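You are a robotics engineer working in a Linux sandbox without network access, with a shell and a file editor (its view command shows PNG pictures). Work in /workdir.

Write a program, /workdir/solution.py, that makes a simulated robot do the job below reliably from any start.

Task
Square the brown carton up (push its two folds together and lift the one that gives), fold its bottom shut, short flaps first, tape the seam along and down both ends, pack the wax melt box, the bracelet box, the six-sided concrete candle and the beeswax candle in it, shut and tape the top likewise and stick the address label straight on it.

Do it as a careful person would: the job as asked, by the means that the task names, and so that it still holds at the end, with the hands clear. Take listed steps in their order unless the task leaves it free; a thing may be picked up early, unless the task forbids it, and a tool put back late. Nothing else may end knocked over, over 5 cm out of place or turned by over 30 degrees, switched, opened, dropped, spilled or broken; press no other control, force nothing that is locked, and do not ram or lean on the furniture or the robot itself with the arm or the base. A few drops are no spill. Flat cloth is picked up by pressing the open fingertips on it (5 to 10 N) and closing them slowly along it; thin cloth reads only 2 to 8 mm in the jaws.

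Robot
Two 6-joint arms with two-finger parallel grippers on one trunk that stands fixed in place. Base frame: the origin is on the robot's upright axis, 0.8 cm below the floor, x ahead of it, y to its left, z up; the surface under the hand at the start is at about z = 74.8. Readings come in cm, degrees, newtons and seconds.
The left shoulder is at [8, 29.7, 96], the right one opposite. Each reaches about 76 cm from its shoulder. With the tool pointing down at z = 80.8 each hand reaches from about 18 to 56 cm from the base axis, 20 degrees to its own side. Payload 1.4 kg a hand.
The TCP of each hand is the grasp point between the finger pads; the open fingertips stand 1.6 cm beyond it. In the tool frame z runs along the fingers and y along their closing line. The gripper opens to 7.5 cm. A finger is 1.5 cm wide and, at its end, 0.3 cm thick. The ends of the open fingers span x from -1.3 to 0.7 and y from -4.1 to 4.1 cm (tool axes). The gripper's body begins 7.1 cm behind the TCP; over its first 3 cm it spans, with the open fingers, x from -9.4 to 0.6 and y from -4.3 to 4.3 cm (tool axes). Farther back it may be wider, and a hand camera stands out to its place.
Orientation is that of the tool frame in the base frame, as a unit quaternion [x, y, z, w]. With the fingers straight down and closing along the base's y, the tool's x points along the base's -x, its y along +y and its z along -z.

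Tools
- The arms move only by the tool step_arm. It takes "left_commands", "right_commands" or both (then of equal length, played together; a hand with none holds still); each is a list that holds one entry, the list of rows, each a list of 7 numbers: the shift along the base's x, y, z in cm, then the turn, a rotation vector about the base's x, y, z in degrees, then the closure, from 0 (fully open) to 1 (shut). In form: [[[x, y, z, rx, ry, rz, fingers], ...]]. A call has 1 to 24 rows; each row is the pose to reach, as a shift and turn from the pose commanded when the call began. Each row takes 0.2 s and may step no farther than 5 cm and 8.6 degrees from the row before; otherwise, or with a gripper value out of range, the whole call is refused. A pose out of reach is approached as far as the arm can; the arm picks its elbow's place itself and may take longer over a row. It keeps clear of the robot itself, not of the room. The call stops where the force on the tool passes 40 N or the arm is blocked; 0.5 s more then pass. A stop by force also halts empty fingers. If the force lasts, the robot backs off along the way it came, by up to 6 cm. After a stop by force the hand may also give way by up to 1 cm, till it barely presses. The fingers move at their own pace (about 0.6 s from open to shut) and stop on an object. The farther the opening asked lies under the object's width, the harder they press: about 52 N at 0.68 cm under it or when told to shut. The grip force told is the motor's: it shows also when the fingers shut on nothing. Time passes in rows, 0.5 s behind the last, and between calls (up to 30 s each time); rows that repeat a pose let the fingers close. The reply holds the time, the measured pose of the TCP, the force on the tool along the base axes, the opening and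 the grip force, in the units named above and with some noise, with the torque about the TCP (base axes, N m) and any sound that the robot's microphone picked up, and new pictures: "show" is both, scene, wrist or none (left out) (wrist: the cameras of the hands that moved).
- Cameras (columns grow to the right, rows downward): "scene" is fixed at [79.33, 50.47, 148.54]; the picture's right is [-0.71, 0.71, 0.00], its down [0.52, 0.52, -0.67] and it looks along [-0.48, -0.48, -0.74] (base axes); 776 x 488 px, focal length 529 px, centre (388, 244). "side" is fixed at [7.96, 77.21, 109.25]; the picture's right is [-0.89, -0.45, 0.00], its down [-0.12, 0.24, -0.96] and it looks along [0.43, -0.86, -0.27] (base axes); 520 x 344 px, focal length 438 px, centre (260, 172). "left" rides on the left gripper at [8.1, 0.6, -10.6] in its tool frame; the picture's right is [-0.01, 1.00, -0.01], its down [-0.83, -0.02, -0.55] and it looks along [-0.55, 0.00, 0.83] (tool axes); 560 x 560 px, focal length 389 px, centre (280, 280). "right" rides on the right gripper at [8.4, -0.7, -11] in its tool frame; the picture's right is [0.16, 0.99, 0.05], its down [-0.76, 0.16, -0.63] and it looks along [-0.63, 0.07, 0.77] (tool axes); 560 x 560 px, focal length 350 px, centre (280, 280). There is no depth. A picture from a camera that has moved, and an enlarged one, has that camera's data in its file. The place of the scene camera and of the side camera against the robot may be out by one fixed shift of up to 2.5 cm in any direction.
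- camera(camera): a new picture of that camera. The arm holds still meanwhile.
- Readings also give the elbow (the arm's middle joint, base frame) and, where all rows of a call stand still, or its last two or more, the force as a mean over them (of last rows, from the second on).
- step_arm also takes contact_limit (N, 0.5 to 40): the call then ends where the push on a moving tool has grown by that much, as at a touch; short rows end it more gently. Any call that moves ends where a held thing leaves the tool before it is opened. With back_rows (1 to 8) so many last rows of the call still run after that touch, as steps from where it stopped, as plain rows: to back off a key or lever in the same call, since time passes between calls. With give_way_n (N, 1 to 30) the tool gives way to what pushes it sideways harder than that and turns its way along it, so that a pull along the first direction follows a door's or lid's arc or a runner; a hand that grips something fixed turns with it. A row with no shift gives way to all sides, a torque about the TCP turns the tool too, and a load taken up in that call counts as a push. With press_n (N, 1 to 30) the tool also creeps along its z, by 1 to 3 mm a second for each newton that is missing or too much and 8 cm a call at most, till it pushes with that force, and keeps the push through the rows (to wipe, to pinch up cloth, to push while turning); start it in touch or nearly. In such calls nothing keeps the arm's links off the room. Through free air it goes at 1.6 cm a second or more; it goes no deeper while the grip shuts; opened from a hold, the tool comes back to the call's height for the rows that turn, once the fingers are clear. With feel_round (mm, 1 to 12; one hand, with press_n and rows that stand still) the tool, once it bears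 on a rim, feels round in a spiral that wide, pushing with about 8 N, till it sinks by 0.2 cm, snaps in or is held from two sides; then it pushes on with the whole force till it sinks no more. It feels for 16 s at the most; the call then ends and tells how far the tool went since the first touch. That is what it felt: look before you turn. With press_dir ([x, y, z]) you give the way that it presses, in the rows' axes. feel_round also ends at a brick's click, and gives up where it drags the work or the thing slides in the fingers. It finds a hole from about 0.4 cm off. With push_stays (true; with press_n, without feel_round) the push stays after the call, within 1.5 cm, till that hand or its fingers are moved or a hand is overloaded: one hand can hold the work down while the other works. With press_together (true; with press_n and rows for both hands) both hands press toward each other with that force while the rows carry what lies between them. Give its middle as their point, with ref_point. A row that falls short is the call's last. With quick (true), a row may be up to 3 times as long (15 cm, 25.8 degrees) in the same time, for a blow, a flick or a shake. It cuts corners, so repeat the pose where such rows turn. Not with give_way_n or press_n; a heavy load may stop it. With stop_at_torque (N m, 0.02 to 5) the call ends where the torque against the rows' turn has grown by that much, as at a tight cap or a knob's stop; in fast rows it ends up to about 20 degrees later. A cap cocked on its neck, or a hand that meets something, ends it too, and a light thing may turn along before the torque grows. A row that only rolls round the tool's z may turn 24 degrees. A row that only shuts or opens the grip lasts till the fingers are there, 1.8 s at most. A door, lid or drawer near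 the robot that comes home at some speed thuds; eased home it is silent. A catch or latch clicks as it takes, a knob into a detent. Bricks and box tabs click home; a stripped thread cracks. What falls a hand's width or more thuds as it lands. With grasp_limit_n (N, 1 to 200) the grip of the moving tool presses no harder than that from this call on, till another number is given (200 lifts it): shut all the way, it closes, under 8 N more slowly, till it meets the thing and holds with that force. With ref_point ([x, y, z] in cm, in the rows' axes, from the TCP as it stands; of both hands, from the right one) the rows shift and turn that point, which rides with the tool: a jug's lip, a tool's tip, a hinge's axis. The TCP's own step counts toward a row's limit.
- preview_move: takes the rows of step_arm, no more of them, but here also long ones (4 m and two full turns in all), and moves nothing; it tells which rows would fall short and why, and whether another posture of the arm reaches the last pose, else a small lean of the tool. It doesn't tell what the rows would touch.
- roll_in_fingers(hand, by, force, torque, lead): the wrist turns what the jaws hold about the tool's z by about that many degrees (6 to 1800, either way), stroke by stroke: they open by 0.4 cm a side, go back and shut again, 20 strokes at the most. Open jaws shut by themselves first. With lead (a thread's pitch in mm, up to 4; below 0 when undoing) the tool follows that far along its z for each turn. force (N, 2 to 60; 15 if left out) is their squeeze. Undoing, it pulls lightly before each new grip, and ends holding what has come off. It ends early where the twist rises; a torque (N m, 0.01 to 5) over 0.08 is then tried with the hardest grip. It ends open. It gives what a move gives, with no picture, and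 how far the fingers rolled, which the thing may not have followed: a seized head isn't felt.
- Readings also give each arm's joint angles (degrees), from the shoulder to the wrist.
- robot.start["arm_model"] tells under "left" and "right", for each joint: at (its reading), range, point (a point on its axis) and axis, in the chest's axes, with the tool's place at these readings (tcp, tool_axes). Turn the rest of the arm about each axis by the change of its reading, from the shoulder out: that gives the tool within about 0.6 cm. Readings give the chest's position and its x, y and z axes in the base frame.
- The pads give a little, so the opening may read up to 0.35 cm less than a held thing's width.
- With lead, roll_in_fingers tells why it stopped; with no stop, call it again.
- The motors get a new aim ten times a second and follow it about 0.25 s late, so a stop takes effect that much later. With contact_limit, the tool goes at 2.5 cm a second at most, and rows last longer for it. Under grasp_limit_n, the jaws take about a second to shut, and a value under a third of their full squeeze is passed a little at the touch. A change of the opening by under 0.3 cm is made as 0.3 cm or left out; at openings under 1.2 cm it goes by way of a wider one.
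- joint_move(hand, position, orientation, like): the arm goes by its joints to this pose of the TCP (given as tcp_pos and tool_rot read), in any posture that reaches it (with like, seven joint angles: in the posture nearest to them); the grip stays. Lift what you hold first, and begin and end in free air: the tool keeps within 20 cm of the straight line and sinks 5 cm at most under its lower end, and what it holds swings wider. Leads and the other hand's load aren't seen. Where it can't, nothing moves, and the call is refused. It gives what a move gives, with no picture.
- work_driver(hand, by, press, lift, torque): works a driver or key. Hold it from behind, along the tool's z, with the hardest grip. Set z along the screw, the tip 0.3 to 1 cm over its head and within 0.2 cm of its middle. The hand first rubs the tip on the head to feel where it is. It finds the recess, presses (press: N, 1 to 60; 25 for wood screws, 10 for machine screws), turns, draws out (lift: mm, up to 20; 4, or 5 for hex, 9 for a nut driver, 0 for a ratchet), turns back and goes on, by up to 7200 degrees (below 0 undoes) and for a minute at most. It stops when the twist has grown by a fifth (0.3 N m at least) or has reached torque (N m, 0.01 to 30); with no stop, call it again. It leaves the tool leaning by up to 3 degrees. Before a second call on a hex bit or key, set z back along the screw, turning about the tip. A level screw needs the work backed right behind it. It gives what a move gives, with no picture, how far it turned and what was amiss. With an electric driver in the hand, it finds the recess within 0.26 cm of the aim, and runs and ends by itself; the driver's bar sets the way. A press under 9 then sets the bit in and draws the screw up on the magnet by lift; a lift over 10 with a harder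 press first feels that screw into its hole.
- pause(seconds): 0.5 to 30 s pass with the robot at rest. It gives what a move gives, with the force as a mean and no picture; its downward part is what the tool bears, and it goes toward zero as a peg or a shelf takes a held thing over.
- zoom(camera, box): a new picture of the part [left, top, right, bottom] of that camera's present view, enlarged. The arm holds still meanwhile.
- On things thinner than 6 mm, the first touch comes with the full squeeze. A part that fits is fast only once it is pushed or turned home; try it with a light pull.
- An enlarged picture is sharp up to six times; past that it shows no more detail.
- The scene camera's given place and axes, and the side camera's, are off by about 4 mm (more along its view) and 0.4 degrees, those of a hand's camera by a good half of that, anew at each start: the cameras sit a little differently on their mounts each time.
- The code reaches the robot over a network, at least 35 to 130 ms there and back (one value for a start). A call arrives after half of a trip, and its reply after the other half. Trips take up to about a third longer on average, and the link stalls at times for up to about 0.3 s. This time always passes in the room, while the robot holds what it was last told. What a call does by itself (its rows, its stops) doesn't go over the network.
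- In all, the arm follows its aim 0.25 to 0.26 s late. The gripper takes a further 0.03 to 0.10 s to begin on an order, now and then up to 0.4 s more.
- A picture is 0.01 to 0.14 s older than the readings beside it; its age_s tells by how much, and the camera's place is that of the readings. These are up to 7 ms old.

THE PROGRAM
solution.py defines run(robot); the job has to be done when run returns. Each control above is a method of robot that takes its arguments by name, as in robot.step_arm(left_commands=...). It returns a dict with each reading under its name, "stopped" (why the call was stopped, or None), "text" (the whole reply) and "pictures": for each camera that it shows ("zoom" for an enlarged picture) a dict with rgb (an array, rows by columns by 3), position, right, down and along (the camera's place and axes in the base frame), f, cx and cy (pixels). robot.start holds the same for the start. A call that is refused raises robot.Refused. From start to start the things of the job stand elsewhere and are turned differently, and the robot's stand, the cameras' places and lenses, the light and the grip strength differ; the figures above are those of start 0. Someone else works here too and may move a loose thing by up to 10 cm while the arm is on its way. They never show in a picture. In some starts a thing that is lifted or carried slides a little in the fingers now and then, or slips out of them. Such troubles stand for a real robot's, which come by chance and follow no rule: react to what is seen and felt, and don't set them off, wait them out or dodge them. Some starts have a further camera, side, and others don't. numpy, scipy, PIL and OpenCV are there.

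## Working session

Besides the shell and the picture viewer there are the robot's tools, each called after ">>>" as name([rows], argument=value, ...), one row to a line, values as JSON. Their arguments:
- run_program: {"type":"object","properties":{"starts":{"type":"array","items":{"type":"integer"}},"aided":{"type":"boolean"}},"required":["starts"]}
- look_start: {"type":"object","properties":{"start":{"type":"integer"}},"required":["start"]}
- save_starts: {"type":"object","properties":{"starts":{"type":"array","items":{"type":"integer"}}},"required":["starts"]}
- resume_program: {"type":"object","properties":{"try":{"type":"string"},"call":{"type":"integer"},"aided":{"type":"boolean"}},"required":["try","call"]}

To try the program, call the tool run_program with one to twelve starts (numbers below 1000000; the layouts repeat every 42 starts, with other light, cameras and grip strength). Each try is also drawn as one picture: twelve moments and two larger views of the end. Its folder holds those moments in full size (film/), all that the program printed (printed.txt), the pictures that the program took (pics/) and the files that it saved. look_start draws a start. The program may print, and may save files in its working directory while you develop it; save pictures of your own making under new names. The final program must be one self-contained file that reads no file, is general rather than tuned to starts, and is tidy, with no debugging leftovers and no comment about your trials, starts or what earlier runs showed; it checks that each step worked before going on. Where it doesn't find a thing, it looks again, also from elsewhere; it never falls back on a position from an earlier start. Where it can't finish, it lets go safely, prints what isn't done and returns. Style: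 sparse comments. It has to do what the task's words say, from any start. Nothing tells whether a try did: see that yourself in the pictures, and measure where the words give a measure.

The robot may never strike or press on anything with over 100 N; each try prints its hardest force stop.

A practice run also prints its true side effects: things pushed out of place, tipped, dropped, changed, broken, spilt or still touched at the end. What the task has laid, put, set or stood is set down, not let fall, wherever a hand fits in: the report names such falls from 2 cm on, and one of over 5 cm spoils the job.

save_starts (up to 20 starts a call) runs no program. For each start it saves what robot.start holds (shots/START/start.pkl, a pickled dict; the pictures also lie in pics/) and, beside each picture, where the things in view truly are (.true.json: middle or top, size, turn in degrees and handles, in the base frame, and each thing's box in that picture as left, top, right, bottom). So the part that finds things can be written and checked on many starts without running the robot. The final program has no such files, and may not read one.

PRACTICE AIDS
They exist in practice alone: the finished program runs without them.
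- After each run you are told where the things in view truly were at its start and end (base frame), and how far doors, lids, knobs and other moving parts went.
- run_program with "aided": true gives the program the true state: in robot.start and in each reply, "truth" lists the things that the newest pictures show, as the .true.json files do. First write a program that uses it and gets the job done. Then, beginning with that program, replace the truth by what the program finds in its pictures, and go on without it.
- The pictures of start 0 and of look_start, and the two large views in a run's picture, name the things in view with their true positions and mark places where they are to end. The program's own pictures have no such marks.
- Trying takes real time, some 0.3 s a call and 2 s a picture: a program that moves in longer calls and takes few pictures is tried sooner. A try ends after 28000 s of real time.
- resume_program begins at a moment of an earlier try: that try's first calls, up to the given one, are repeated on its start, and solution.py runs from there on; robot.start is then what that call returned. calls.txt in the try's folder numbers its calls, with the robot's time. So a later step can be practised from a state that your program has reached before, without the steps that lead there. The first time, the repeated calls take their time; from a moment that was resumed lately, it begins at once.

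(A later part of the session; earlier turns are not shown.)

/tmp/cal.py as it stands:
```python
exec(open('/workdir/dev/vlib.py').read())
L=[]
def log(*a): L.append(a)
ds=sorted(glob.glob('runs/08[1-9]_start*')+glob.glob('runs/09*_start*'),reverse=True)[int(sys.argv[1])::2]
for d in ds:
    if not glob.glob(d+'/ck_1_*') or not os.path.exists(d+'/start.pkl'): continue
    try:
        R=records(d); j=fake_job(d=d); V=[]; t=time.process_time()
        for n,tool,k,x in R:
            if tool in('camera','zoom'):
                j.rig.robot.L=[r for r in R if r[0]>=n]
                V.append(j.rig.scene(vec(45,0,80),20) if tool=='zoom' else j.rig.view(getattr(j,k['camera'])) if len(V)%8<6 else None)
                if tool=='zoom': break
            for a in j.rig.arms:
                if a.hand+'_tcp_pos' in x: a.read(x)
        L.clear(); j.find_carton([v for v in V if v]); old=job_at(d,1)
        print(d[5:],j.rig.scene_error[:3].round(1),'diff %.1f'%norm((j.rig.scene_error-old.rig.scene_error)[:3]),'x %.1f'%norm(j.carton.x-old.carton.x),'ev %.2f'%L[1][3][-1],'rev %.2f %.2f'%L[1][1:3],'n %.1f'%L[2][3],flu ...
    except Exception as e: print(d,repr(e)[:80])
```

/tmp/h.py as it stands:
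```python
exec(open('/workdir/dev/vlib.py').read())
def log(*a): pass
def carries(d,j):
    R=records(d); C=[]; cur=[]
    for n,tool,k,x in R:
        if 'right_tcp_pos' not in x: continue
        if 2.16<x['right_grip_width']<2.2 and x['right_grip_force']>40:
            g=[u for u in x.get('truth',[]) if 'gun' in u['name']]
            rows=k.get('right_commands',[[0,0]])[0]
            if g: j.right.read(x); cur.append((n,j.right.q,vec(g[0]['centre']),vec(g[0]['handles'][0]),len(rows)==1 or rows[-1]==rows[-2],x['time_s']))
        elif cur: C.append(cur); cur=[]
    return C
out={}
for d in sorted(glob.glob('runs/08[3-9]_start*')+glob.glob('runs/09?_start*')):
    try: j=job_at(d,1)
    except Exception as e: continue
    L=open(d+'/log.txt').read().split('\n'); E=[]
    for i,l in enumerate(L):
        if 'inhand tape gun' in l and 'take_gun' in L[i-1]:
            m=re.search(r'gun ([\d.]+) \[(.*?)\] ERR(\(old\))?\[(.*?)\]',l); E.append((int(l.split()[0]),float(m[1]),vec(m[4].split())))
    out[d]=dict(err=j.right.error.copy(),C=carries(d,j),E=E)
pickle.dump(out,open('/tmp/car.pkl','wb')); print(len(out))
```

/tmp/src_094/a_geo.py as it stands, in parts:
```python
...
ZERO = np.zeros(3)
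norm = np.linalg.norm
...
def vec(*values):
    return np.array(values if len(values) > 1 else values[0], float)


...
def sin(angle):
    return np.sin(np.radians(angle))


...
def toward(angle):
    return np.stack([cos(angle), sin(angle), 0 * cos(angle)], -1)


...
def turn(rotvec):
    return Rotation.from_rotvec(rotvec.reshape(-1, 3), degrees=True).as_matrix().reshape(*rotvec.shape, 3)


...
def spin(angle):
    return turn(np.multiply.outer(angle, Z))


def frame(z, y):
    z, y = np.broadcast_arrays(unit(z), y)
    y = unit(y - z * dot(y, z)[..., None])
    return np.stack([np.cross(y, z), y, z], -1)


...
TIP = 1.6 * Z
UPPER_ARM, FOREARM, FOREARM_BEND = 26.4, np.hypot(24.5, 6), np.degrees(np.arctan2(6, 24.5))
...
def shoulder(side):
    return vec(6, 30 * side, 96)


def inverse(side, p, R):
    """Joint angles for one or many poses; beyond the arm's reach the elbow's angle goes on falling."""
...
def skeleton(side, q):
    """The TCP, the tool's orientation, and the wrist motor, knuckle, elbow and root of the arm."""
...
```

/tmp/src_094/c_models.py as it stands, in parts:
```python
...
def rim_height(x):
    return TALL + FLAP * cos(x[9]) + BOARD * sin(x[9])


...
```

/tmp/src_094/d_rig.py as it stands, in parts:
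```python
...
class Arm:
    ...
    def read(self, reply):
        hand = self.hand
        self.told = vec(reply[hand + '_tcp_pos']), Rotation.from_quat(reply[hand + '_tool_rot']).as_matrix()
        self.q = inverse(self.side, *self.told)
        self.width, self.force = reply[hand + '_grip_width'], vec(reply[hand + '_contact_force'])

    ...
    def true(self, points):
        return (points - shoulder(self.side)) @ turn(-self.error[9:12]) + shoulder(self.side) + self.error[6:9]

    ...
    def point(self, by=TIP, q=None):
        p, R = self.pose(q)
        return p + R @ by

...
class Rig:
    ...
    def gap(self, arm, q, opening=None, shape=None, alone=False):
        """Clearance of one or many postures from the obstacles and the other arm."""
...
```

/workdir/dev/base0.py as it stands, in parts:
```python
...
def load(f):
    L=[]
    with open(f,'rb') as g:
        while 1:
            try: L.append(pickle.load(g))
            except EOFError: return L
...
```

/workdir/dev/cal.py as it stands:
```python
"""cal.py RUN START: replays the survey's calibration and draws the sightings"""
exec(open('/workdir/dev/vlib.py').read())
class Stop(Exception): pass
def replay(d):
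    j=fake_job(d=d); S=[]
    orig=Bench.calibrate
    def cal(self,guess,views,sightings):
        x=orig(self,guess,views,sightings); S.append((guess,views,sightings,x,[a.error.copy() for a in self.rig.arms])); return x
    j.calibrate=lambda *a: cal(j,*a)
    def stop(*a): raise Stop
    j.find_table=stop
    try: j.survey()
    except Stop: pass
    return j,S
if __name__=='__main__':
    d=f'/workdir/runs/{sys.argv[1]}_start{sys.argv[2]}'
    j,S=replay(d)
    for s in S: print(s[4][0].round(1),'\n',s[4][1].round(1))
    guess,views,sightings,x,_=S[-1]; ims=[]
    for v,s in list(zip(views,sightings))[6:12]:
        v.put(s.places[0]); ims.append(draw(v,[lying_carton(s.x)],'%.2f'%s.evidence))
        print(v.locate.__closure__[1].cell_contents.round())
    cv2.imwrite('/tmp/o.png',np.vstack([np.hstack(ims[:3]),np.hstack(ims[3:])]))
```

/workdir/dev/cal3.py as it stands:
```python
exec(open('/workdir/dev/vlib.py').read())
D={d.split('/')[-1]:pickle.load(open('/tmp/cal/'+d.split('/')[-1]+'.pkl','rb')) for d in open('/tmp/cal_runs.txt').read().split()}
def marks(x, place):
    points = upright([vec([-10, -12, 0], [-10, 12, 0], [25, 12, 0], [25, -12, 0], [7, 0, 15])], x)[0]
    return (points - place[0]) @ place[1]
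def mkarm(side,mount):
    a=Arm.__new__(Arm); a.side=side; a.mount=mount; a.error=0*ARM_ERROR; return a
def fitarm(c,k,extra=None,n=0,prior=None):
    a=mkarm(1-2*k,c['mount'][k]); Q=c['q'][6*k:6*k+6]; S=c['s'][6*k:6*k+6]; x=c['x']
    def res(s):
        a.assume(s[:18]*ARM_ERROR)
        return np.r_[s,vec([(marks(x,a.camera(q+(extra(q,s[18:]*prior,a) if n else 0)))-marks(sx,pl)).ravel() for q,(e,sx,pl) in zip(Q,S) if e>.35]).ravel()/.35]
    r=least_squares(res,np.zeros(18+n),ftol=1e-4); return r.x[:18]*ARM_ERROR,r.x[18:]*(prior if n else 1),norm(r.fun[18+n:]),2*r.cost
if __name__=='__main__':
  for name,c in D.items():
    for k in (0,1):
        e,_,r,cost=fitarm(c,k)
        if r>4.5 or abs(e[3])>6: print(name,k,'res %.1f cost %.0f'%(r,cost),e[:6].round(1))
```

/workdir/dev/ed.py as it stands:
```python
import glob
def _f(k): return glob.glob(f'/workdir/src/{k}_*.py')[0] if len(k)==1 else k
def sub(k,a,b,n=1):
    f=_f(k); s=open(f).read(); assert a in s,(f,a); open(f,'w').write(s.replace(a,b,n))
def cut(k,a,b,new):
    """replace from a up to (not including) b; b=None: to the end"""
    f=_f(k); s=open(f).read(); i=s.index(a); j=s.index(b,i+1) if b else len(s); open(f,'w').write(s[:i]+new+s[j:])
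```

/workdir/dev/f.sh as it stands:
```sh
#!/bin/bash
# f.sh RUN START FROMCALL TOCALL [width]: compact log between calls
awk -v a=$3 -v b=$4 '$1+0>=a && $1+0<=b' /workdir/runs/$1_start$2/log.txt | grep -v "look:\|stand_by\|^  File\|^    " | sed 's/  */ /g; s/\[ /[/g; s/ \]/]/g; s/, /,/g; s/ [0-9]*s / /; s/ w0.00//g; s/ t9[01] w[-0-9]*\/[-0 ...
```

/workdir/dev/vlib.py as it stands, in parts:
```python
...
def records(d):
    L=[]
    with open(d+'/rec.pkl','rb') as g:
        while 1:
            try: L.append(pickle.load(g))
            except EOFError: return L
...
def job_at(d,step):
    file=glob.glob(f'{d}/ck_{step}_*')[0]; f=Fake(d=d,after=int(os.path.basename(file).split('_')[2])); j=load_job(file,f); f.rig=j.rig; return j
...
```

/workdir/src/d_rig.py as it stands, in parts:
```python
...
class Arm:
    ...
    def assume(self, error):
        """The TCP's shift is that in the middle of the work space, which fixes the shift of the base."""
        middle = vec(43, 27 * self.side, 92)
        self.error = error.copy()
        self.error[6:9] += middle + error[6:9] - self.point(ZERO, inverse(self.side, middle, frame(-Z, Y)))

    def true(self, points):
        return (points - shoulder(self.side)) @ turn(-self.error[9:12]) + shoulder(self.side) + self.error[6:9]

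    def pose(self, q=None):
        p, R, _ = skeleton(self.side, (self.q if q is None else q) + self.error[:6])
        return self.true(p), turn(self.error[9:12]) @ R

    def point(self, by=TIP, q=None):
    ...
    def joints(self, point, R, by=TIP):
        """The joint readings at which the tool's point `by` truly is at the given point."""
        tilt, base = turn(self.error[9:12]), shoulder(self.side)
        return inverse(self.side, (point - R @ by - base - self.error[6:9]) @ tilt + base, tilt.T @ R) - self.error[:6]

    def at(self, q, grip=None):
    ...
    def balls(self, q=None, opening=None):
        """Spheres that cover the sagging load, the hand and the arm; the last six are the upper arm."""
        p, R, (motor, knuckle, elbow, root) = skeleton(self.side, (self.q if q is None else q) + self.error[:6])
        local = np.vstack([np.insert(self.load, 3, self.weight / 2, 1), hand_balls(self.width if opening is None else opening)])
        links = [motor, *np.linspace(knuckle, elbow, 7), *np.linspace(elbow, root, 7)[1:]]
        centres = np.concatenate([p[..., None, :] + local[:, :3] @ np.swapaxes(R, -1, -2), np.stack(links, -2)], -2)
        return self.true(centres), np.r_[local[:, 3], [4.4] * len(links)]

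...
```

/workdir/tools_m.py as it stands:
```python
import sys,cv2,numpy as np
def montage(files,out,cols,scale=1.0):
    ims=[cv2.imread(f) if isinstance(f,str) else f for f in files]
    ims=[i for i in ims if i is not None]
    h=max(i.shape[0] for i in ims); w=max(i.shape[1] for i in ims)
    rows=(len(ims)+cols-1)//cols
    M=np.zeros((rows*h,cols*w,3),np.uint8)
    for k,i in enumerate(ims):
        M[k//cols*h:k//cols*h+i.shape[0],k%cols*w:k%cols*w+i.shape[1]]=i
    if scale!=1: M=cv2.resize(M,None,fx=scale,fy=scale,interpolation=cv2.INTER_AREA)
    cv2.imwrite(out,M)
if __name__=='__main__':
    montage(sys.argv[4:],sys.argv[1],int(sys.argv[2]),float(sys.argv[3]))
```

```bash
cd /workdir && cat > dev/cal8.py <<'E'
__name__='x'
exec(open('/workdir/dev/cal3.py').read())
for n,tool,k,x in records('/workdir/runs/099_start153'):
    if tool=='step_arm' and 'right_tcp_pos' in x and (19<n<33 or n==229):
        print(n,inverse(-1,vec(x['right_tcp_pos']),Rotation.from_quat(x['right_tool_rot']).as_matrix()).round(1),x['right_joint angles'])
class ArmB(Arm):
    def assume(self,error):
        middle = vec(43, 27 * self.side, 92); R=frame(-Z,Y)
        self.error=error.copy(); self.pre=skeleton(self.side,inverse(self.side,middle,R)-error[:6])[0]-middle
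    def pose(self,q):
        p,R,_=skeleton(self.side,q); p,R,_=skeleton(self.side,inverse(self.side,p+self.pre,R)+self.error[:6])
        return self.true(p), turn(self.error[9:12]) @ R
def mkB(side,mount):
    a=ArmB.__new__(ArmB); a.side=side; a.mount=mount; return a
mkA=mkarm; T=[]
qt=vec(17,37,53,44,33,66)
for name,c in D.items():
    for k in (0,1):
        o=[]
        for mkarm in (mkA,mkB):
            e,_,r,cost=fitarm(c,k); o.append(cost)
            if name=='099_start153' and k:
                a=mkarm(-1,None); a.assume(e); print(e.round(1),r,cost,a.pose(qt)[0]-skeleton(-1,qt)[0])
        T.append((abs(e[3]),*o))
T=vec(T); print(T[np.argsort(-T[:,0])][:15].round(1),T.mean(0),np.median(T,0))
E
python3 dev/cal8.py
```

```text
20 [12.3 10.2 92.1 65.5 63.3 35.1] [12.3, 10.2, 0.0, 92.1, 65.5, 63.3, 35.1]
22 [ 56.1  -5.9 129.4  25.6 112.5 -69.1] [56.1, -5.8, 0.0, 129.4, 25.6, 112.5, -69.1]
24 [  68.9   37.9   82.5   59.6  130.3 -101.2] [68.9, 37.8, 0.0, 82.5, 59.6, 130.3, -101.2]
26 [ 48.3  41.5  59.5  73.4 107.4  65.6] [48.3, 41.6, 0.0, 59.3, 73.6, 107.3, 65.6]
27 [ 48.2  41.7  58.6  74.2 107.2  66.3] [48.2, 41.7, 0.0, 58.8, 74.1, 107.3, 66.3]
29 [ 32.2  -3.1 128.7  23.2  84.5  98.8] [32.2, -3.1, 0.0, 128.7, 23.1, 84.5, 98.8]
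31 [  1.1  43.9  73.9  71.4  43.6 104.3] [1.1, 44.0, 0.0, 73.7, 71.5, 43.7, 104.4]
229 [17.1 37.5 53.1 44.2 33.7 66.2] [17.1, 37.5, 0.0, 53.0, 44.3, 33.6, 66.2]
[ 0.3  0.9  0.4  9.4 -1.8 -1.3 -0.3 -0.3  0.3  0.4  0.6  0.2 -0.2  0.1  0.8 -0.1 -0.1 -0. ] 10.307278376468647 130.50496225689054 [ 1.84 -0.9  -1.85]
[ 0.6  0.9 -0.1 10.3 -1.2 -1.5 -0.5 -0.4  0.   0.4  0.3 -0.2 -0.2  0.1  1.  -0.1  0.  -0. ] 9.713460202592657 122.06054932263407 [ 1.17 -1.18 -2.01]
[[ 10.3 130.5 122.1]
 [ 10.3 126.8 122.8]
 [  5.3  16.   17.4]
 [  3.8  12.   12.3]
 [  3.8  15.4  14.1]
 [  3.8  10.9  11.3]
 [  3.8  10.4   9.7]
 [  3.7   7.9   7.5]
 [  3.7  11.9  11.9]
 [  3.7  18.   17.6]
 [  3.6  13.2  13.4]
 [  3.5  15.5  15.5]
 [  3.4  17.5  16.6]
 [  3.3  14.6  13.6]
 [  3.2  33.5  32.8]] [ 1.96 17.88 17.74] [ 1.81 14.46 14.51]
```

```bash
cd /workdir && cat > dev/cal9.py <<'E'
exec(open('/workdir/dev/vlib.py').read())
d=f'/workdir/runs/099_start{sys.argv[1]}'; j=job_at(d,7); a=j.right; off=None; lo,hi=map(int,sys.argv[2:4])
for n,tool,k,x in records(d):
    T={t['name']:t for t in x.get('truth',[])}
    if tool=='step_arm' and 'right_commands' in k and lo<=n<=hi and 'red tape gun' in T:
        a.read(x); p,R=a.pose(); h=vec(T['red tape gun']['handles'][0])
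        if off is None: off=(h-p)@R; print(off)
        print(n,a.q.round(),p.round(1),'true-model',(h-p-R@off).round(1),'true-read',(h-R@off-a.told[0]).round(1),a.force.round())
E
python3 dev/cal9.py 153 224 277
```

```text
[ 1.83 -0.65 -2.72]
224 [ -9.  17. 146.  12. 134. 100.] [ 29.6 -41.7  76.1] true-model [-0.  0. -0.] true-read [-0.   0.8 -1.2] [-2.  0.  5.]
225 [ -9.   4. 142.  29. 134. 100.] [ 29.6 -41.6  81.9] true-model [ 0.2 -0.  -0.3] true-read [ 0.3  0.7 -1.6] [ 2. -0. -9.]
228 [10. 12. 79. 52. 78. 77.] [ 49.7 -15.3 105.7] true-model [-0.4 -0.1  0.4] true-read [ 0.1 -0.6 -2.5] [-6. -0. -7.]
229 [17. 37. 53. 44. 34. 66.] [ 51.7  -0.6 110.1] true-model [-2.1 -0.   0.6] true-read [-0.2 -0.9 -1.4] [-12.  -1. -10.]
234 [17. 35. 57. 41. 34. 68.] [ 51.3  -0.6 110.3] true-model [-1.8 -0.   0.4] true-read [ 0.1 -0.9 -1.6] [12.  2. -1.]
235 [20. 34. 62. 34. 43. 82.] [ 52.3   2.  108. ] true-model [-1.3 -0.3  0.4] true-read [ 0.4 -1.2 -2.3] [11.  2. -0.]
236 [23. 41. 51. 40. 48. 91.] [ 54.2   4.  106.8] true-model [-1.7 -0.4  0.5] true-read [-0.1 -1.4 -2.4] [-14.  -4. -10.]
238 [23. 42. 48. 45. 49. 93.] [ 53.9   3.9 106.9] true-model [-1.6 -0.3  0.5] true-read [-0.1 -1.3 -2.3] [-2.  1. -5.]
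239 [22. 44. 42. 50. 48. 90.] [ 53.9   3.4 107.8] true-model [-2.  -0.1  0.3] true-read [-0.5 -1.1 -2.4] [16.  9.  2.]
240 [21. 48. 30. 60. 47. 84.] [ 53.5   2.8 109.5] true-model [-2.6 -0.1  0.5] true-read [-1.1 -1.1 -2. ] [ -6.   1. -10.]
241 [20. 49. 24. 69. 41. 80.] [ 51.5   1.5 111.6] true-model [-2.9 -0.   0.6] true-read [-1.3 -1.  -1.4] [-7. -1. -2.]
242 [18. 40. 42. 62. 38. 73.] [ 50.2  -0.6 111.1] true-model [-2.3  0.1  0.5] true-read [-0.7 -0.8 -1.2] [5. 2. 0.]
243 [15. 43. 38. 69. 36. 65.] [ 50.5  -2.9 110.9] true-model [-2.5 -0.   0.6] true-read [-0.9 -0.8 -0.7] [-10.   1.  -3.]
244 [14. 35. 55. 59. 34. 63.] [ 49.   -3.7 109.9] true-model [-1.9  0.   0.8] true-read [-0.2 -0.8 -0.6] [7. 0. 7.]
245 [15. 35. 51. 61. 37. 63.] [ 49.3  -3.7 111.2] true-model [-2.  -0.1  0.5] true-read [-0.4 -1.  -1. ] [-9.  0. -9.]
248 [16. 33. 54. 58. 37. 65.] [ 48.7  -3.  111.2] true-model [-1.7 -0.2  0.4] true-read [-0.1 -1.1 -1.2] [11.  0.  1.]
249 [16. 33. 54. 58. 37. 65.] [ 48.7  -3.  111.2] true-model [-1.7 -0.1  0.4] true-read [-0.1 -1.  -1.2] [12.  1.  1.]
250 [16. 32. 60. 52. 36. 65.] [ 48.8  -2.7 109.8] true-model [-1.3  0.1  0.4] true-read [ 0.4 -0.7 -1.2] [-9. -1. -1.]
253 [13. 25. 70. 53. 34. 62.] [ 46.3  -5.4 109.9] true-model [-1.   0.3  0.3] true-read [ 0.7 -0.5 -1. ] [8. 2. 5.]
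254 [11. 17. 82. 52. 32. 58.] [ 43.   -7.6 109.8] true-model [-0.5  0.3  0.2] true-read [ 1.2 -0.4 -0.8] [5. 0. 8.]
255 [ 7.  7. 95. 51. 30. 51.] [ 39.3 -10.7 109.2] true-model [0.1 0.4 0.1] true-read [ 1.9 -0.2 -0.7] [4. 0. 7.]
256 [  2.  -2. 109.  49.  27.  43.] [ 35.4 -13.3 107.8] true-model [0.4 0.4 0. ] true-read [ 2.3 -0.1 -0.4] [ 3. -1.  5.]
257 [ -4.  -8. 118.  55.  24.  29.] [ 32.  -15.8 106.6] true-model [ 0.4  0.4 -0. ] true-read [2.4 0.2 0. ] [3. 0. 4.]
258 [ -3.  -9. 119.  53.  24.  30.] [ 31.7 -15.5 106.5] true-model [ 0.4  0.3 -0. ] true-read [ 2.3  0.  -0.1] [ 3. -4.  2.]
260 [ -6. -10. 120.  57.  23.  25.] [ 30.8 -16.5 106.5] true-model [ 0.4  0.5 -0.1] true-read [2.4 0.3 0.1] [ 4. -1.  3.]
261 [ -9. -11. 121.  64.  23.  16.] [ 29.4 -17.4 106.5] true-model [ 0.5  0.5 -0.3] true-read [2.6 0.4 0.2] [ 4. -0. -1.]
262 [-11. -11. 122.  69.  23.  10.] [ 28.6 -18.  106.5] true-model [ 0.6  0.5 -0.2] true-read [2.7 0.5 0.5] [ 6. -2. -0.]
263 [-13. -11. 122.  75.  26.   6.] [ 27.4 -18.8 105.9] true-model [ 0.6  0.5 -0.4] true-read [2.7 0.6 0.6] [ 2. -0. -2.]
264 [-13. -11. 124.  72.  26.   5.] [ 27.4 -18.9 104.8] true-model [ 0.7  0.5 -0.4] true-read [2.8 0.6 0.7] [ 3. -1. -3.]
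265 [-12. -11. 125.  69.  26.   7.] [ 27.7 -18.5 104.4] true-model [ 0.6  0.3 -0.5] true-read [2.6 0.4 0.5] [-0. -7. -3.]
266 [-12. -10. 129.  63.  26.   7.] [ 27.5 -18.6 102.2] true-model [ 0.6  0.4 -0.4] true-read [2.6 0.5 0.5] [-3. -2. -1.]
267 [-13.  -9. 134.  58.  26.   5.] [ 27.3 -18.6  99.8] true-model [ 0.7  0.4 -0.4] true-read [2.7 0.6 0.6] [-3. -1. -1.]
268 [ -5.  -9. 123.  56.  31.  28.] [ 30.  -16.6 103.2] true-model [ 0.4  0.3 -0.3] true-read [ 2.   0.2 -0. ] [-10.  -1.  -8.]
269 [  2.  -4. 110.  60.  38.  40.] [ 32.6 -14.6 105.3] true-model [ 0.4  0.2 -0.2] true-read [ 1.7 -0.1 -0.3] [-10.  -3.  -8.]
270 [  6.   2. 100.  66.  42.  47.] [ 34.  -13.1 106.6] true-model [ 0.5  0.2 -0.3] true-read [ 1.7 -0.4 -0.4] [-9. -3. -7.]
271 [ -1.  -9. 115.  68.  40.  35.] [ 29.  -16.2 105.2] true-model [ 0.5  0.5 -0.5] true-read [ 1.9  0.3 -0.1] [ 5.  0. -2.]
273 [ -4.  -8. 120.  65. 122.  91.] [ 29.9 -36.6  93.8] true-model [ 0.4 -0.5 -0.2] true-read [ 0.4 -0.1 -0.9] [ 3.  1. -2.]
274 [ -6.   8. 141.  30. 137. 105.] [ 29.7 -41.3  81.3] true-model [ 0.2 -0.7  0.2] true-read [ 0.3 -0.2 -0.8] [-0. -0. -3.]
277 [  0.  28. 140.  23. 146. 116.] [ 29.8 -41.4  76.1] true-model [ 0.1 -0.8  0.5] true-read [ 0.2 -0.8 -0. ] [-3. -3. -1.]
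```

```bash
cd /workdir && for s in 173 175; do n=$(grep "== 7" runs/099_start$s/log.txt | cut -d' ' -f1); echo $s; python3 dev/cal9.py $s $((n-8)) $((n+36)) | awk 'NR%2==0' | cut -c1-130; done; python3 - <<'E'
import pickle,numpy as np
for s in (153,173):
    st=pickle.load(open(f'/workdir/runs/099_start{s}/start.pkl','rb')); print(st['arm_model']['right']); print({k:v for k,v in st.items() if k.startswith('right')})
E
```

```text
173
251 [ 15.  21. 139.  16. 133.  92.] [ 34.3 -30.9  76.9] true-model [ 0.  0. -0.] true-read [-0.1 -0.4 -0.4] [1. 1. 3.]
255 [ 6. 18. 69. 38. 56. 89.] [ 55.  -11.6 115.5] true-model [-0.2  0.1 -0.1] true-read [ 0.8  0.2 -1.8] [ -8.   1. -10.]
261 [15. 35. 58. 48. 31. 70.] [ 49.6  -1.2 110.9] true-model [-0.2 -0.  -0.1] true-read [ 0.9 -0.  -1.3] [-12.  -1.  -9.]
263 [21. 40. 56. 43. 43. 93.] [ 52.2   3.4 107.2] true-model [-0.3 -0.1 -0.1] true-read [ 0.7 -0.2 -1.5] [-12.  -4.  -8.]
266 [20. 42. 47. 54. 43. 92.] [ 51.9   2.5 108.5] true-model [-0.6  0.2 -0.2] true-read [ 0.3  0.1 -1.5] [-7.  2. -9.]
268 [18. 45. 35. 67. 35. 81.] [ 50.1   0.9 111.8] true-model [-1.1  0.3 -0.2] true-read [-0.1  0.2 -1.4] [13.  4.  3.]
270 [13. 43. 40. 77. 28. 65.] [ 47.8  -3.3 111.9] true-model [-1.1  0.3 -0.1] true-read [-0.1  0.3 -0.9] [8. 3. 5.]
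272 [13. 36. 49. 71. 31. 63.] [ 47.   -4.3 112.5] true-model [-0.5  0.1 -0.1] true-read [ 0.5  0.1 -1. ] [-10.   1.  -9.]
276 [14. 33. 54. 66. 31. 65.] [ 46.5  -3.5 112.2] true-model [-0.2 -0.2 -0.2] true-read [ 0.8 -0.2 -1.2] [12.  1.  0.]
280 [11. 24. 73. 59. 29. 62.] [ 43.7  -5.8 110.5] true-model [-0.3  0.2  0.1] true-read [ 0.6  0.2 -0.7] [6. 0. 6.]
282 [ 5.  8. 97. 58. 25. 51.] [ 36.7 -10.5 109.5] true-model [-0.3  0.1  0.1] true-read [ 0.6  0.3 -0.5] [5. 1. 6.]
284 [ -5.  -8. 119.  63.  20.  28.] [ 28.9 -15.1 106.9] true-model [-0.2  0.1  0.1] true-read [ 0.7  0.4 -0.3] [ 3. -0.  4.]
287 [ -6. -10. 122.  65.  20.  24.] [ 27.6 -15.6 106.8] true-model [-0.2  0.  -0.2] true-read [ 0.7  0.3 -0.5] [2. 0. 2.]
289 [-10. -10. 124.  72.  22.  13.] [ 25.9 -16.9 105.2] true-model [-0.1  0.  -0.3] true-read [ 0.7  0.4 -0.4] [ 2.  0. -0.]
291 [-10.  -9. 130.  64.  21.  14.] [ 25.9 -16.8 102.6] true-model [-0.2  0.1 -0.3] true-read [ 0.7  0.4 -0.5] [-2. -1. -2.]
293 [ -2.  -8. 123.  59.  27.  33.] [ 28.2 -14.8 103.5] true-model [-0.1 -0.  -0.2] true-read [ 0.6  0.2 -0.6] [-11.  -2.  -8.]
295 [  6.   4. 101.  70.  36.  49.] [ 32.4 -11.8 106.8] true-model [-0.2 -0.1 -0.1] true-read [ 0.4 -0.  -0.5] [-11.  -3.  -6.]
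175
253 [-11.  30. 136. -19. 116.  29.] [ 40.7 -42.8  75.7] true-model [-0.  0. -0.] true-read [-0.  -0.6  0.6] [-4.  0.  1.]
257 [12. 23. 66. 55. 44. 56.] [ 45.8  -7.  112.8] true-model [-0.3  0.4 -0.2] true-read [-1.   0.1  0.7] [-10.  -0.  -8.]
263 [14. 37. 57. 54. 33. 68.] [ 48.2  -3.3 109.9] true-model [-0.2  0.3 -0.3] true-read [-1.1 -0.2  0.5] [ 0. -1. -2.]
265 [19. 42. 54. 49. 44. 91.] [ 51.2   1.3 106.3] true-model [-0.3  0.3 -0.3] true-read [-1.1 -0.2  0.6] [-14.  -3.  -8.]
268 [18. 43. 48. 60. 45. 90.] [ 50.4   0.2 107.3] true-model [-0.1  0.6 -0.3] true-read [-0.8  0.2  0.6] [-8.  1. -8.]
270 [16. 43. 42. 70. 38. 78.] [ 48.3  -1.9 110.4] true-model [ 0.1  0.6 -0.5] true-read [-0.6  0.2  0.3] [ 3.  2. -3.]
272 [12. 40. 49. 76. 32. 63.] [ 45.9  -5.5 110.3] true-model [-0.4  0.6 -0.3] true-read [-1.   0.1  0.4] [9. 2. 5.]
274 [11. 34. 57. 73. 33. 60.] [ 44.5  -6.5 110.9] true-model [-0.4  0.4 -0.4] true-read [-1.  -0.   0.4] [-11.  -0.  -9.]
278 [12. 32. 60. 69. 33. 63.] [ 44.3  -5.9 110.7] true-model [-0.3  0.3 -0.5] true-read [-0.9 -0.1  0.3] [12. -1. -0.]
282 [ 9. 25. 76. 64. 31. 58.] [ 41.6  -8.2 109. ] true-model [-0.4  0.6 -0.1] true-read [-0.9  0.1  0.6] [6. 1. 5.]
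284 [  3.   9. 100.  63.  27.  46.] [ 34.4 -12.6 108.1] true-model [-0.3  0.5 -0.2] true-read [-0.8  0.   0.5] [5. 1. 5.]
286 [ -7.  -4. 121.  71.  22.  20.] [ 26.4 -17.  105.6] true-model [-0.2  0.5 -0.3] true-read [-0.6  0.   0.2] [4. 1. 4.]
289 [-10.  -5. 122.  79.  23.  13.] [ 24.8 -17.9 105.6] true-model [-0.3  0.5 -0.5] true-read [-0.6  0.  -0.1] [2. 1. 0.]
291 [-13.  -5. 126.  82.  24.   3.] [ 23.4 -19.  103.8] true-model [-0.4  0.4 -0.5] true-read [-0.5 -0.1 -0.3] [-1.  0. -4.]
293 [-11.  -3. 130.  71.  23.   6.] [ 24.  -18.4 101.2] true-model [-0.4  0.4 -0.3] true-read [-0.6 -0.1  0.1] [-5. -3. -1.]
295 [ -4.  -3. 123.  65.  29.  29.] [ 26.5 -16.4 102.4] true-model [-0.4  0.4 -0.4] true-read [-0.7 -0.1  0.2] [-10.   0.  -6.]
297 [  4.   7. 102.  76.  38.  45.] [ 30.7 -13.6 105.6] true-model [-0.3  0.4 -0.4] true-read [-0.6  0.1  0.1] [-12.  -3.  -5.]
{'at': [45.22, 19.35, 0.0, 80.53, 79.6, 89.52, 44.61], 'range': [[-148.0, 173.0], [-88.0, 118.0], [0.0, 0.0], [2.0, 175.0], [-88.0, 88.0], [2.0, 178.0], [-118.0, 118.0]], 'point': [[6.0, -30.0, -4.09], [7.41, -28.58, 0.0], [7.41, -28.58, 0.0], [13.57, -22.37, 24.91], [31.29, -4.5, 26.61], [34.12, -1.65, 19.25], [31.34, -4.41, 15.69]], 'axis': [[0.0, 0.0, 1.0], [-0.7099, 0.7043, 0.0], [0.0, 0.0, 0.0], [-0.7099, 0.7043, 0.0], [-0.7099, 0.7043, 0.0], [-0.7043, -0.7098, -0.009], [0.0004, 0.0123, -0.9999]], 'slides': [False, False, False, False, False, False, False], 'tcp': [26.95, -4.3, 2.58], 'tool_axes': [[-0.9999, -0.0108, -0.0005], [-0.0108, 0.9999, 0.0123], [0.0004, 0.0123, -0.9999]]}
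{'right_tcp_pos': [26.95, -4.3, 98.58], 'right_tool_rot': [-0.005, 1.0, 0.006, 0.0], 'right_contact_force': [0.1, -0.7, -0.8], 'right_torque': [0.0, -0.02, -0.01], 'right_grip_width': 7.5, 'right_grip_force': 0.1, 'right_joint angles': [45.2, 19.4, 0.0, 80.5, 79.6, 89.5, 44.6], 'right_elbow': [13.6, -22.39, 120.89]}
{'at': [47.85, 25.13, 0.0, 70.75, 83.69, 89.58, 47.37], 'range': [[-148.0, 173.0], [-88.0, 118.0], [0.0, 0.0], [2.0, 175.0], [-88.0, 88.0], [2.0, 178.0], [-118.0, 118.0]], 'point': [[6.0, -30.0, -4.09], [7.34, -28.52, 0.0], [7.34, -28.52, 0.0], [14.86, -20.2, 23.9], [31.63, -1.68, 27.36], [34.32, 1.29, 19.99], [31.67, -1.6, 16.43]], 'axis': [[0.0, 0.0, 1.0], [-0.7414, 0.6711, 0.0], [0.0, 0.0, 0.0], [-0.7414, 0.6711, 0.0], [-0.7414, 0.6711, 0.0], [-0.6711, -0.7414, -0.0076], [-0.0004, 0.0106, -0.9999]], 'slides': [False, False, False, False, False, False, False], 'tcp': [27.26, -1.5, 3.33], 'tool_axes': [[-1.0, -0.0084, 0.0003], [-0.0084, 0.9999, 0.0106], [-0.0004, 0.0106, -0.9999]]}
{'right_tcp_pos': [27.26, -1.5, 99.34], 'right_tool_rot': [-0.004, 1.0, 0.005, 0.0], 'right_contact_force': [-0.7, -1.1, 0.2], 'right_torque': [0.03, -0.02, -0.02], 'right_grip_width': 7.5, 'right_grip_force': 0.0, 'right_joint angles': [47.8, 25.1, 0.0, 70.7, 83.7, 89.6, 47.4], 'right_elbow': [14.89, -20.19, 119.91]}
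```

```bash
cd /workdir && cat > dev/cal10.py <<'E'
__name__='x'
exec(open('/workdir/dev/cal3.py').read())
CAP=[99,np.inf]
class ArmC(Arm):
    def assume(self,error):
        middle = vec(43, 27 * self.side, 92); self.error=error.copy()
        p=skeleton(self.side,inverse(self.side,middle,frame(-Z,Y))+error[:6])[0]
        self.error[6:9]+=middle-self.true(p)
    def true(self,points): return (points - shoulder(self.side)) @ turn(-self.error[9:12]) + shoulder(self.side)
    def pose(self,q):
        q=q+self.error[:6]; p,R,_=skeleton(self.side,q)
        if CAP[1]:
            change=inverse(self.side,p+self.error[6:9],R)-q
            p,R,_=skeleton(self.side,q+change/np.maximum(1,norm(change,CAP[1],-1,True)/CAP[0]))
        else:
            half = (q[..., 2] - FOREARM_BEND) / 2
            outward = toward(-self.side * q[..., 0]) @ self.error[6:9] * sin(q[..., 1] + half)
            p=p+self.error[6:9] * np.clip(CAP[0] * sin(half) / (abs(outward) + .01), .2, 1)[..., None]
        return self.true(p), turn(self.error[9:12]) @ R
def mkarm(side,mount):
    a=ArmC.__new__(ArmC); a.side=side; a.mount=mount; return a
data={}
for name in D:
    if not name.startswith('099') or '179' in name: continue
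    d='/workdir/runs/'+name; n7=int(glob.glob(d+'/ck_7_*')[0].split('ck_7_')[1].split('_')[0]); Q=[];H=[]
    for n,tool,k,x in records(d):
        T={t['name']:t for t in x.get('truth',[])}
        if tool=='step_arm' and 'right_commands' in k and n7-4<=n<=n7+36 and 'red tape gun' in T:
            Q.append(inverse(-1,vec(x['right_tcp_pos']),Rotation.from_quat(x['right_tool_rot']).as_matrix())); H.append(T['red tape gun']['handles'][0])
    data[name]=vec(Q),vec(H)
print(*[n[-3:] for n in data])
for CAP in ((99,np.inf),(15,np.inf),(12,np.inf),(9,np.inf),(6,np.inf),(20,2),(15,2),(11,2),(7,0),(5.4,0),(4.5,0),(3.5,0)):
    o=[];C=[]
    for name,(Q,H) in data.items():
        e,_,r,cost=fitarm(D[name],1); a=mkarm(-1,None); a.assume(e); p,R=a.pose(Q)
        E=H-p-R@vec(1.8,-.65,-2.7); o.append(norm((E-E.mean(0)).std(0))); C.append(cost)
    print(CAP,vec(o).round(2),vec(C).round())
E
python3 dev/cal10.py
```

```text
153 155 171 172 173 174 175 176 177 178 180
(99, inf) [1.24 0.21 0.18 0.2  0.3  0.2  0.27 0.29 0.21 0.24 0.27] [131.  13.  17.  25.  10.   9.  15.  34.  11.  16.  17.]
(15, inf) [0.78 0.21 0.18 0.2  0.26 0.2  0.27 0.29 0.21 0.24 0.27] [69. 13. 17. 25. 10.  9. 15. 34. 11. 16. 17.]
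(12, inf) [0.58 0.21 0.18 0.2  0.26 0.2  0.27 0.29 0.21 0.24 0.27] [40. 13. 17. 25. 10.  9. 15. 34. 11. 16. 17.]
(9, inf) [0.49 0.21 0.18 0.2  0.3  0.2  0.27 0.29 0.24 0.24 0.27] [38. 13. 17. 25. 10.  9. 15. 34. 11. 16. 17.]
(6, inf) [0.59 0.21 0.18 0.2  0.41 0.29 0.21 0.29 0.26 0.24 0.27] [60. 13. 17. 25. 12.  8. 15. 34. 12. 16. 17.]
(20, 2) [0.81 0.21 0.18 0.2  0.27 0.2  0.27 0.29 0.21 0.24 0.27] [74. 13. 17. 25. 10.  9. 15. 34. 11. 16. 17.]
(15, 2) [0.57 0.21 0.18 0.2  0.26 0.2  0.27 0.29 0.21 0.24 0.27] [37. 13. 17. 25. 10.  9. 15. 34. 11. 16. 17.]
(11, 2) [0.46 0.21 0.18 0.2  0.3  0.2  0.27 0.29 0.24 0.24 0.27] [47. 13. 17. 25. 10.  9. 15. 34. 11. 16. 17.]
(7, 0) [0.71 0.21 0.18 0.2  0.32 0.2  0.27 0.29 0.21 0.24 0.27] [85. 13. 17. 25. 10.  9. 15. 34. 11. 16. 17.]
(5.4, 0) [0.44 0.21 0.18 0.2  0.27 0.2  0.27 0.29 0.21 0.24 0.27] [42. 13. 17. 25. 10.  9. 15. 34. 11. 16. 17.]
(4.5, 0) [0.4  0.21 0.18 0.2  0.25 0.2  0.26 0.29 0.21 0.24 0.27] [34. 13. 17. 25. 10.  9. 15. 34. 11. 16. 17.]
(3.5, 0) [0.39 0.21 0.18 0.2  0.28 0.2  0.21 0.29 0.21 0.24 0.27] [51. 13. 17. 25. 11.  9. 15. 34. 11. 16. 17.]
```

```bash
cd /workdir && python3 - <<'E'
exec(open('/workdir/dev/ed.py').read())
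sub('d','''        self.error = error.copy()
        self.error[6:9] += middle + error[6:9] - self.point(ZERO, inverse(self.side, middle, frame(-Z, Y)))

    def true(self, points):
        return (points - shoulder(self.side)) @ turn(-self.error[9:12]) + shoulder(self.side) + self.error[6:9]

    def pose(self, q=None):
        p, R, _ = skeleton(self.side, (self.q if q is None else q) + self.error[:6])
        return self.true(p), turn(self.error[9:12]) @ R
''','''        self.error = np.r_[error[:6], ZERO, error[9:]]
        self.error[6:9] = middle + error[6:9] - self.point(ZERO, inverse(self.side, middle, frame(-Z, Y)))

    def base_shift(self, q):
        """A large one fades as the arm straightens."""
        half = (q[..., 2] - FOREARM_BEND) / 2
        outward = toward(-self.side * q[..., 0]) @ self.error[6:9] * sin(q[..., 1] + half)
        return np.clip(4.5 * sin(half) / (abs(outward) + .01), .2, 1)[..., None] * self.error[6:9]

    def true(self, points, q):
        return (points - shoulder(self.side)) @ turn(-self.error[9:12]) + shoulder(self.side) + self.base_shift(q)

    def pose(self, q=None):
        q = (self.q if q is None else q) + self.error[:6]
        p, R, _ = skeleton(self.side, q)
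        return self.true(p, q), turn(self.error[9:12]) @ R
''')
sub('d','''        tilt, base = turn(self.error[9:12]), shoulder(self.side)
        return inverse(self.side, (point - R @ by - base - self.error[6:9]) @ tilt + base, tilt.T @ R) - self.error[:6]
''','''        tilt, base, shift = turn(self.error[9:12]), shoulder(self.side), self.error[6:9]
        for _ in range(1 + int(norm(shift))):
            q = inverse(self.side, (point - R @ by - base - shift) @ tilt + base, tilt.T @ R)
            shift = self.base_shift(q)
        return q - self.error[:6]
''')
sub('d','''        p, R, (motor, knuckle, elbow, root) = skeleton(self.side, (self.q if q is None else q) + self.error[:6])
''','''        q = (self.q if q is None else q) + self.error[:6]
        p, R, (motor, knuckle, elbow, root) = skeleton(self.side, q)
''')
sub('d','return self.true(centres), np','return self.true(centres, q[..., None, :]), np')
E
grep -n "\.true(" src/*.py; python3 dev/cal.py 099 153 | tail -13 | head -7; dev/f.sh 099 179 178 215 230
```

```text
src/d_rig.py:70:        return self.true(p, q), turn(self.error[9:12]) @ R
src/d_rig.py:115:        return self.true(centres, q[..., None, :]), np.r_[local[:, 3], [4.4] * len(links)]
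41 calibrated [ 38.32   5.37  74.04 -97.31   2.1 ] 11 4.116259551340755 [ 1.5  1.1  1.4  2.5  1.6  2.5  1.3 10.2  1.1  0.8  1.6]
41 rev 0.2648823759821202 0.47760381025374327 [0.43 0.4  0.57 0.49 0.44 0.48 0.57 0.56 0.51 0.5  0.53 0.67 0.61]
41 calibrated [ 38.15   5.29  74.12 -97.71   2.1 ] 13 4.467520504775477 [1.2 0.9 1.3 1.1 1.5 2.4 1.3 1.7 1.6 1.  2.5 2.2 0.6]
[-0.   0.2  0.3  1.9  0.3 -2.3  1.   0.   0.  -0.  -0.1  0.  -0.2  0.  -0.1 -0.  -0.   0. ] 
 [ 0.2  0.2  1.1  9.  -2.2 -2.   4.4 -0.6 -0.5  0.   0.1  0.1 -0.1  0.2  0.1  0.  -0.  -0.1]
[ 0.   0.1  0.1  2.2  0.4 -2.7  0.9 -0.1 -0.1 -0.  -0.  -0.  -0.1  0.1 -0.2  0.  -0.1  0. ] 
 [ 0.1  0.3  0.7  9.6 -2.4 -1.8  4.4 -0.5 -0.4  0.1  0.5 -0.  -0.2  0.2  0.1 -0.  -0.1 -0.1]
178 == 5 fold_long_flaps
178 site [49. -2. 74.85 30.] flaw 0.0 cost 0.2 [31. 12. 34.] [54. 42. 14. 25. 29. 20. 13. 13. 13. 13. 12. 9. 17.]
180 carry:1757 R[48.1 -1. 102.9] F[1 0 3] w4.98 m10 C[32.0,0.6,87.8] y-90 B101,101,-2,-2 T-,-0,-,1 
181 carry:1758 R[47.6 1.4 96.8] F[0 -1 2] w4.98 m23 C[32.0,0.6,87.8] y-90 B101,101,-2,-2 T-,-0,-,1 
182 take:1205 R[47.7 1.5 96.5] F[-7 -4 0] w0.29 m23 C[32.0,0.6,87.8] y-90 B98,99,-2,-1 T-,-0,-,1 
184 carry:1761 R[53.5 -8.2 96.4] F[6 2 4] w0.29 m22 C[44.6,4.8,87.8] y-149 B96,97,-2,-2 T-,-0,-,1 
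185 carry:1763 R[53.5 -8.2 96.3] F[-2 1 2] w0.29 m54 C[44.6,4.8,87.8] y-149 B96,97,-2,-2 T-,-0,-,1 
186 release:1216 R[53.5 -8.2 96.4] F[0 -1 0] w3.98 m54 C[44.6,4.9,87.8] y-149 B96,97,-1,-2 T-,-0,-,1 
187 carry:1765 R[51.5 -9.7 102.2] F[0 1 -4] w3.98 m42 C[44.6,4.9,87.8] y-149 B96,97,-1,-2 T-,-0,-,1 
192 watch 0.56 [48.4 -1.9 74.9 31.3 87.2 -2.2 95.9 -1.4 95.8 0.] ERR[0.1 -0.1 -0.1] 0 C[44.6,4.9,87.8] y-149 B96,97,-1,-2 T-,-0,1,-
194 crease_long_flap:1774 R[42.7 3.7 102.7] F[-6 -4 -3] w4.99 m14 C[44.6,4.9,87.8] y-149 B96,97,-1,-2 T-,-0,1,- 
195 crease_long_flap:1775 R[45.1 5.2 96.8] F[-1 0 2] w4.99 m51 C[44.6,4.9,87.8] y-149 B96,97,-1,-2 T-,-0,1,- 
196 crease_long_flap:1776 R[45.1 5.1 96.5] F[-2 -2 1] w0.28 m51 C[44.6,4.9,87.8] y-149 B96,97,-2,-1 T-,-0,1,- 
198 crease_long_flap:1779 R[46.2 4.1 96.3] F[1 1 0] w0.28 m45 C[44.9,5.3,87.9] y-149 B92,94,27,-1 T-,-0,2,- 
199 crease_long_flap:1780 R[46.2 4. 96.3] F[-2 -1 -3] w3.98 m61 C[44.9,5.3,87.8] y-149 B91,94,20,-1 T-,-0,2,- 
200 crease_long_flap:1781 R[44.5 0.7 101.5] F[0 1 -4] w3.98 m55 C[44.9,5.3,87.8] y-149 B91,94,20,-1 T-,-0,2,- 
201 plough_right_flap:1795 L[39.7 5.4 91.2] F[0 0 3] w6.78 m10 C[44.9,5.3,87.8] y-149 B91,94,20,-1 T-,-0,2,- 
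202 plough_right_flap:1796 L[41.2 2.9 91.4] F[-4 3 1] w6.78 m15 C[45.0,4.7,87.8] y-148 B91,94,20,-1 T-,-0,1,- 
203 plough_right_flap:1797 R[48.4 -12.3 100.6] F[-10 -2 9] m5 C[45.3,4.3,88.4] y-148 t92 w87/93 B91,94,20,-2 T-,-0,1,- 
204 plough_right_flap:1798 R[45.5 -7.2 99.2] F[3 -2 10] m29 C[45.1,4.8,87.8] y-148 B91,94,20,29 T-,-0,1,- 
205 plough_right_flap:1799 R[46.4 -8. 92.2] F[-4 0 8] m41 C[47.9,-1.2,91.8] y-146 t110 w-/90 B91,124,15,62 T-,0,1,11 
206 plough_right_flap:1800 L[39.7 6.1 92.6] F[5 -3 -1] w6.78 m10 C[47.8,-1.2,91.8] y-146 t110 w-/90 B91,124,15,62 T-,0,1,11 
207 plough_right_flap:1801 R[46.6 -7.9 91.6] F[-1 -3 10] m12 C[44.4,-1.3,87.8] y-116 B91,106,10,39 T-,0,1,- 
210 watch 0.15 [49.1 -3.1 74.9 39.2 85.1 30. 93.1 102.4 85.3 0.] ERR[0.3 4.6 -0.1] -25 C[44.4,-1.3,87.8] y-116 B91,106,10,39 T-,0,1,-
210 watch 0.51 [51.5 -5. 74.9 64.4 86.8 9.6 105.3 104.3 -26.6 0.] ERR[0.4 -0. -0.1] 0 C[44.4,-1.3,87.8] y-116 B91,106,10,39 T-,0,1,-
211 fold_left_flap:1836 L[40.8 -1.5 99.5] F[-1 2 3] m35 C[44.4,-1.3,87.8] y-116 B91,106,10,39 T-,0,1,- 
212 fold_left_flap:1838 L[50.8 -6.3 93.7] F[-30 20 2] m38 gap-1.7 C[51.6,-4.3,87.8] y-103 B91,111,-20,32 T-,-0,-9,- 
213 fold_left_flap:1841 !!STOP stopped in row 3 (left hand): the force on the tool passed its limit at 40 N 
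213 !!TROUBLE stopped in row 3 (left hand): the force on the tool passed its limit at 40 N 
214 withdraw:2387 L[43.7 4.7 98.9] F[4 -5 0] m16 C[51.1,-4.5,87.8] y-102 t83 w87/93 B91,112,-6,32 T-,-0,-6,- 
215 withdraw:2387 R[54.5 -19.4 97.4] F[-3 0 -2] m11 C[49.9,-5.4,87.8] y-98 B91,95,-3,32 T-,-0,-5,- 
```

```bash
cd /workdir && cat > /tmp/a.py <<'E'
exec(open('/workdir/dev/vlib.py').read())
d='/workdir/runs/099_start179'; j=job_at(d,5); a=j.right
j.carton.x=vec(48.4,-1.9,74.9,31.3,87.2,27,95.9,-1.4,95.8,0); x=j.carton.x
R=records(d); p,Rm=None,None
for n,tool,k,r in R:
    if n==200: a.read(r); p,Rm=a.told
    if n==201: j.left.read(r)
    if n==203:
        for row in vec(k['right_commands'][0]):
            q=inverse(-1,p+row[:3],turn(row[3:6])@Rm); t=(a.point(TIP,q)-x[:3])@spin(x[3])-rim_height(x)*Z
            print(q.round(),t.round(1),j.rig.gap(a,q,4).round(1),j.rig.gap(a,q,0,None,True).round(1))
        a.read(r); print(a.q.round())
E
python3 /tmp/a.py; cat dev/plough.py | head -20
```

```text
[27. 16. 83. 39. 60. 12.] [-3.6  3.8  9.7] 2.8 2.6
[24. 17. 77. 49. 52.  6.] [-5.3  3.4 11.3] 4.0 4.0
[21. 19. 71. 59. 45.  1.] [-7.   3.1 13.4] 4.0 4.0
[19. 21. 65. 68. 37. -5.] [-8.7  2.9 15.8] 4.0 4.0
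[ 16.  22.  59.  78.  30. -10.] [-10.2   2.6  18.6] 4.0 4.0
[ 16.  22.  59.  78.  30. -10.] [-10.2   2.6  18.6] 4.0 4.0
[ 14.  24.  61.  74.  32. -14.] [-8.5  0.1 16. ] 4.0 4.0
[ 12.  27.  62.  71.  34. -18.] [-7.1 -2.5 13.4] 4.0 4.0
[ 10.  29.  63.  67.  36. -22.] [-5.9 -5.2 10.8] 1.8 3.6
[  8.  31.  65.  64.  38. -26.] [-5.  -8.   8.2] 1.6 0.4
[  6.  33.  66.  60.  41. -30.] [ -4.3 -10.8   5.6] 0.9 2.6
[  6.  33.  66.  60.  41. -30.] [ -4.3 -10.8   5.6] 0.9 2.6
[  5.  32.  65.  65.  35. -29.]
import re,glob,sys,numpy as np
for d in sorted(sum((glob.glob(f'/workdir/runs/{r}_start*') for r in sys.argv[1:]),[])):
    o=[];n=0
    for l in open(d+'/log.txt'):
        if ' watch ' in l and '[' in l: w=[float(a) for a in l.split('[')[1].split(']')[0].split()]
        if 'plough_right_flap' in l and ' R[' in l:
            p=np.array([float(a) for a in l.split(' R[')[1].split(']')[0].split()])-w[:3]; a=np.radians(w[3]); c,s=np.cos(a),np.sin(a)
            F=l.split('F[')[1].split(']')[0].split()[2]; t=re.search(r' t(\d+)',l); B=re.search(r' B(\S+)',l)[1].split(','); m=re.search(r' m(\S+)',l)[1]
            o.append('%4.1f %5.1f %4.1f F%s m%s t%s %s/%s'%(p[0]*c+p[1]*s,-p[0]*s+p[1]*c,p[2]-18.2,F,m,t and t[1],B[2],B[3]))
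            if len(o)==4: print(d[-12:].replace('_start','#'),' | '.join(o)); o=[]
```

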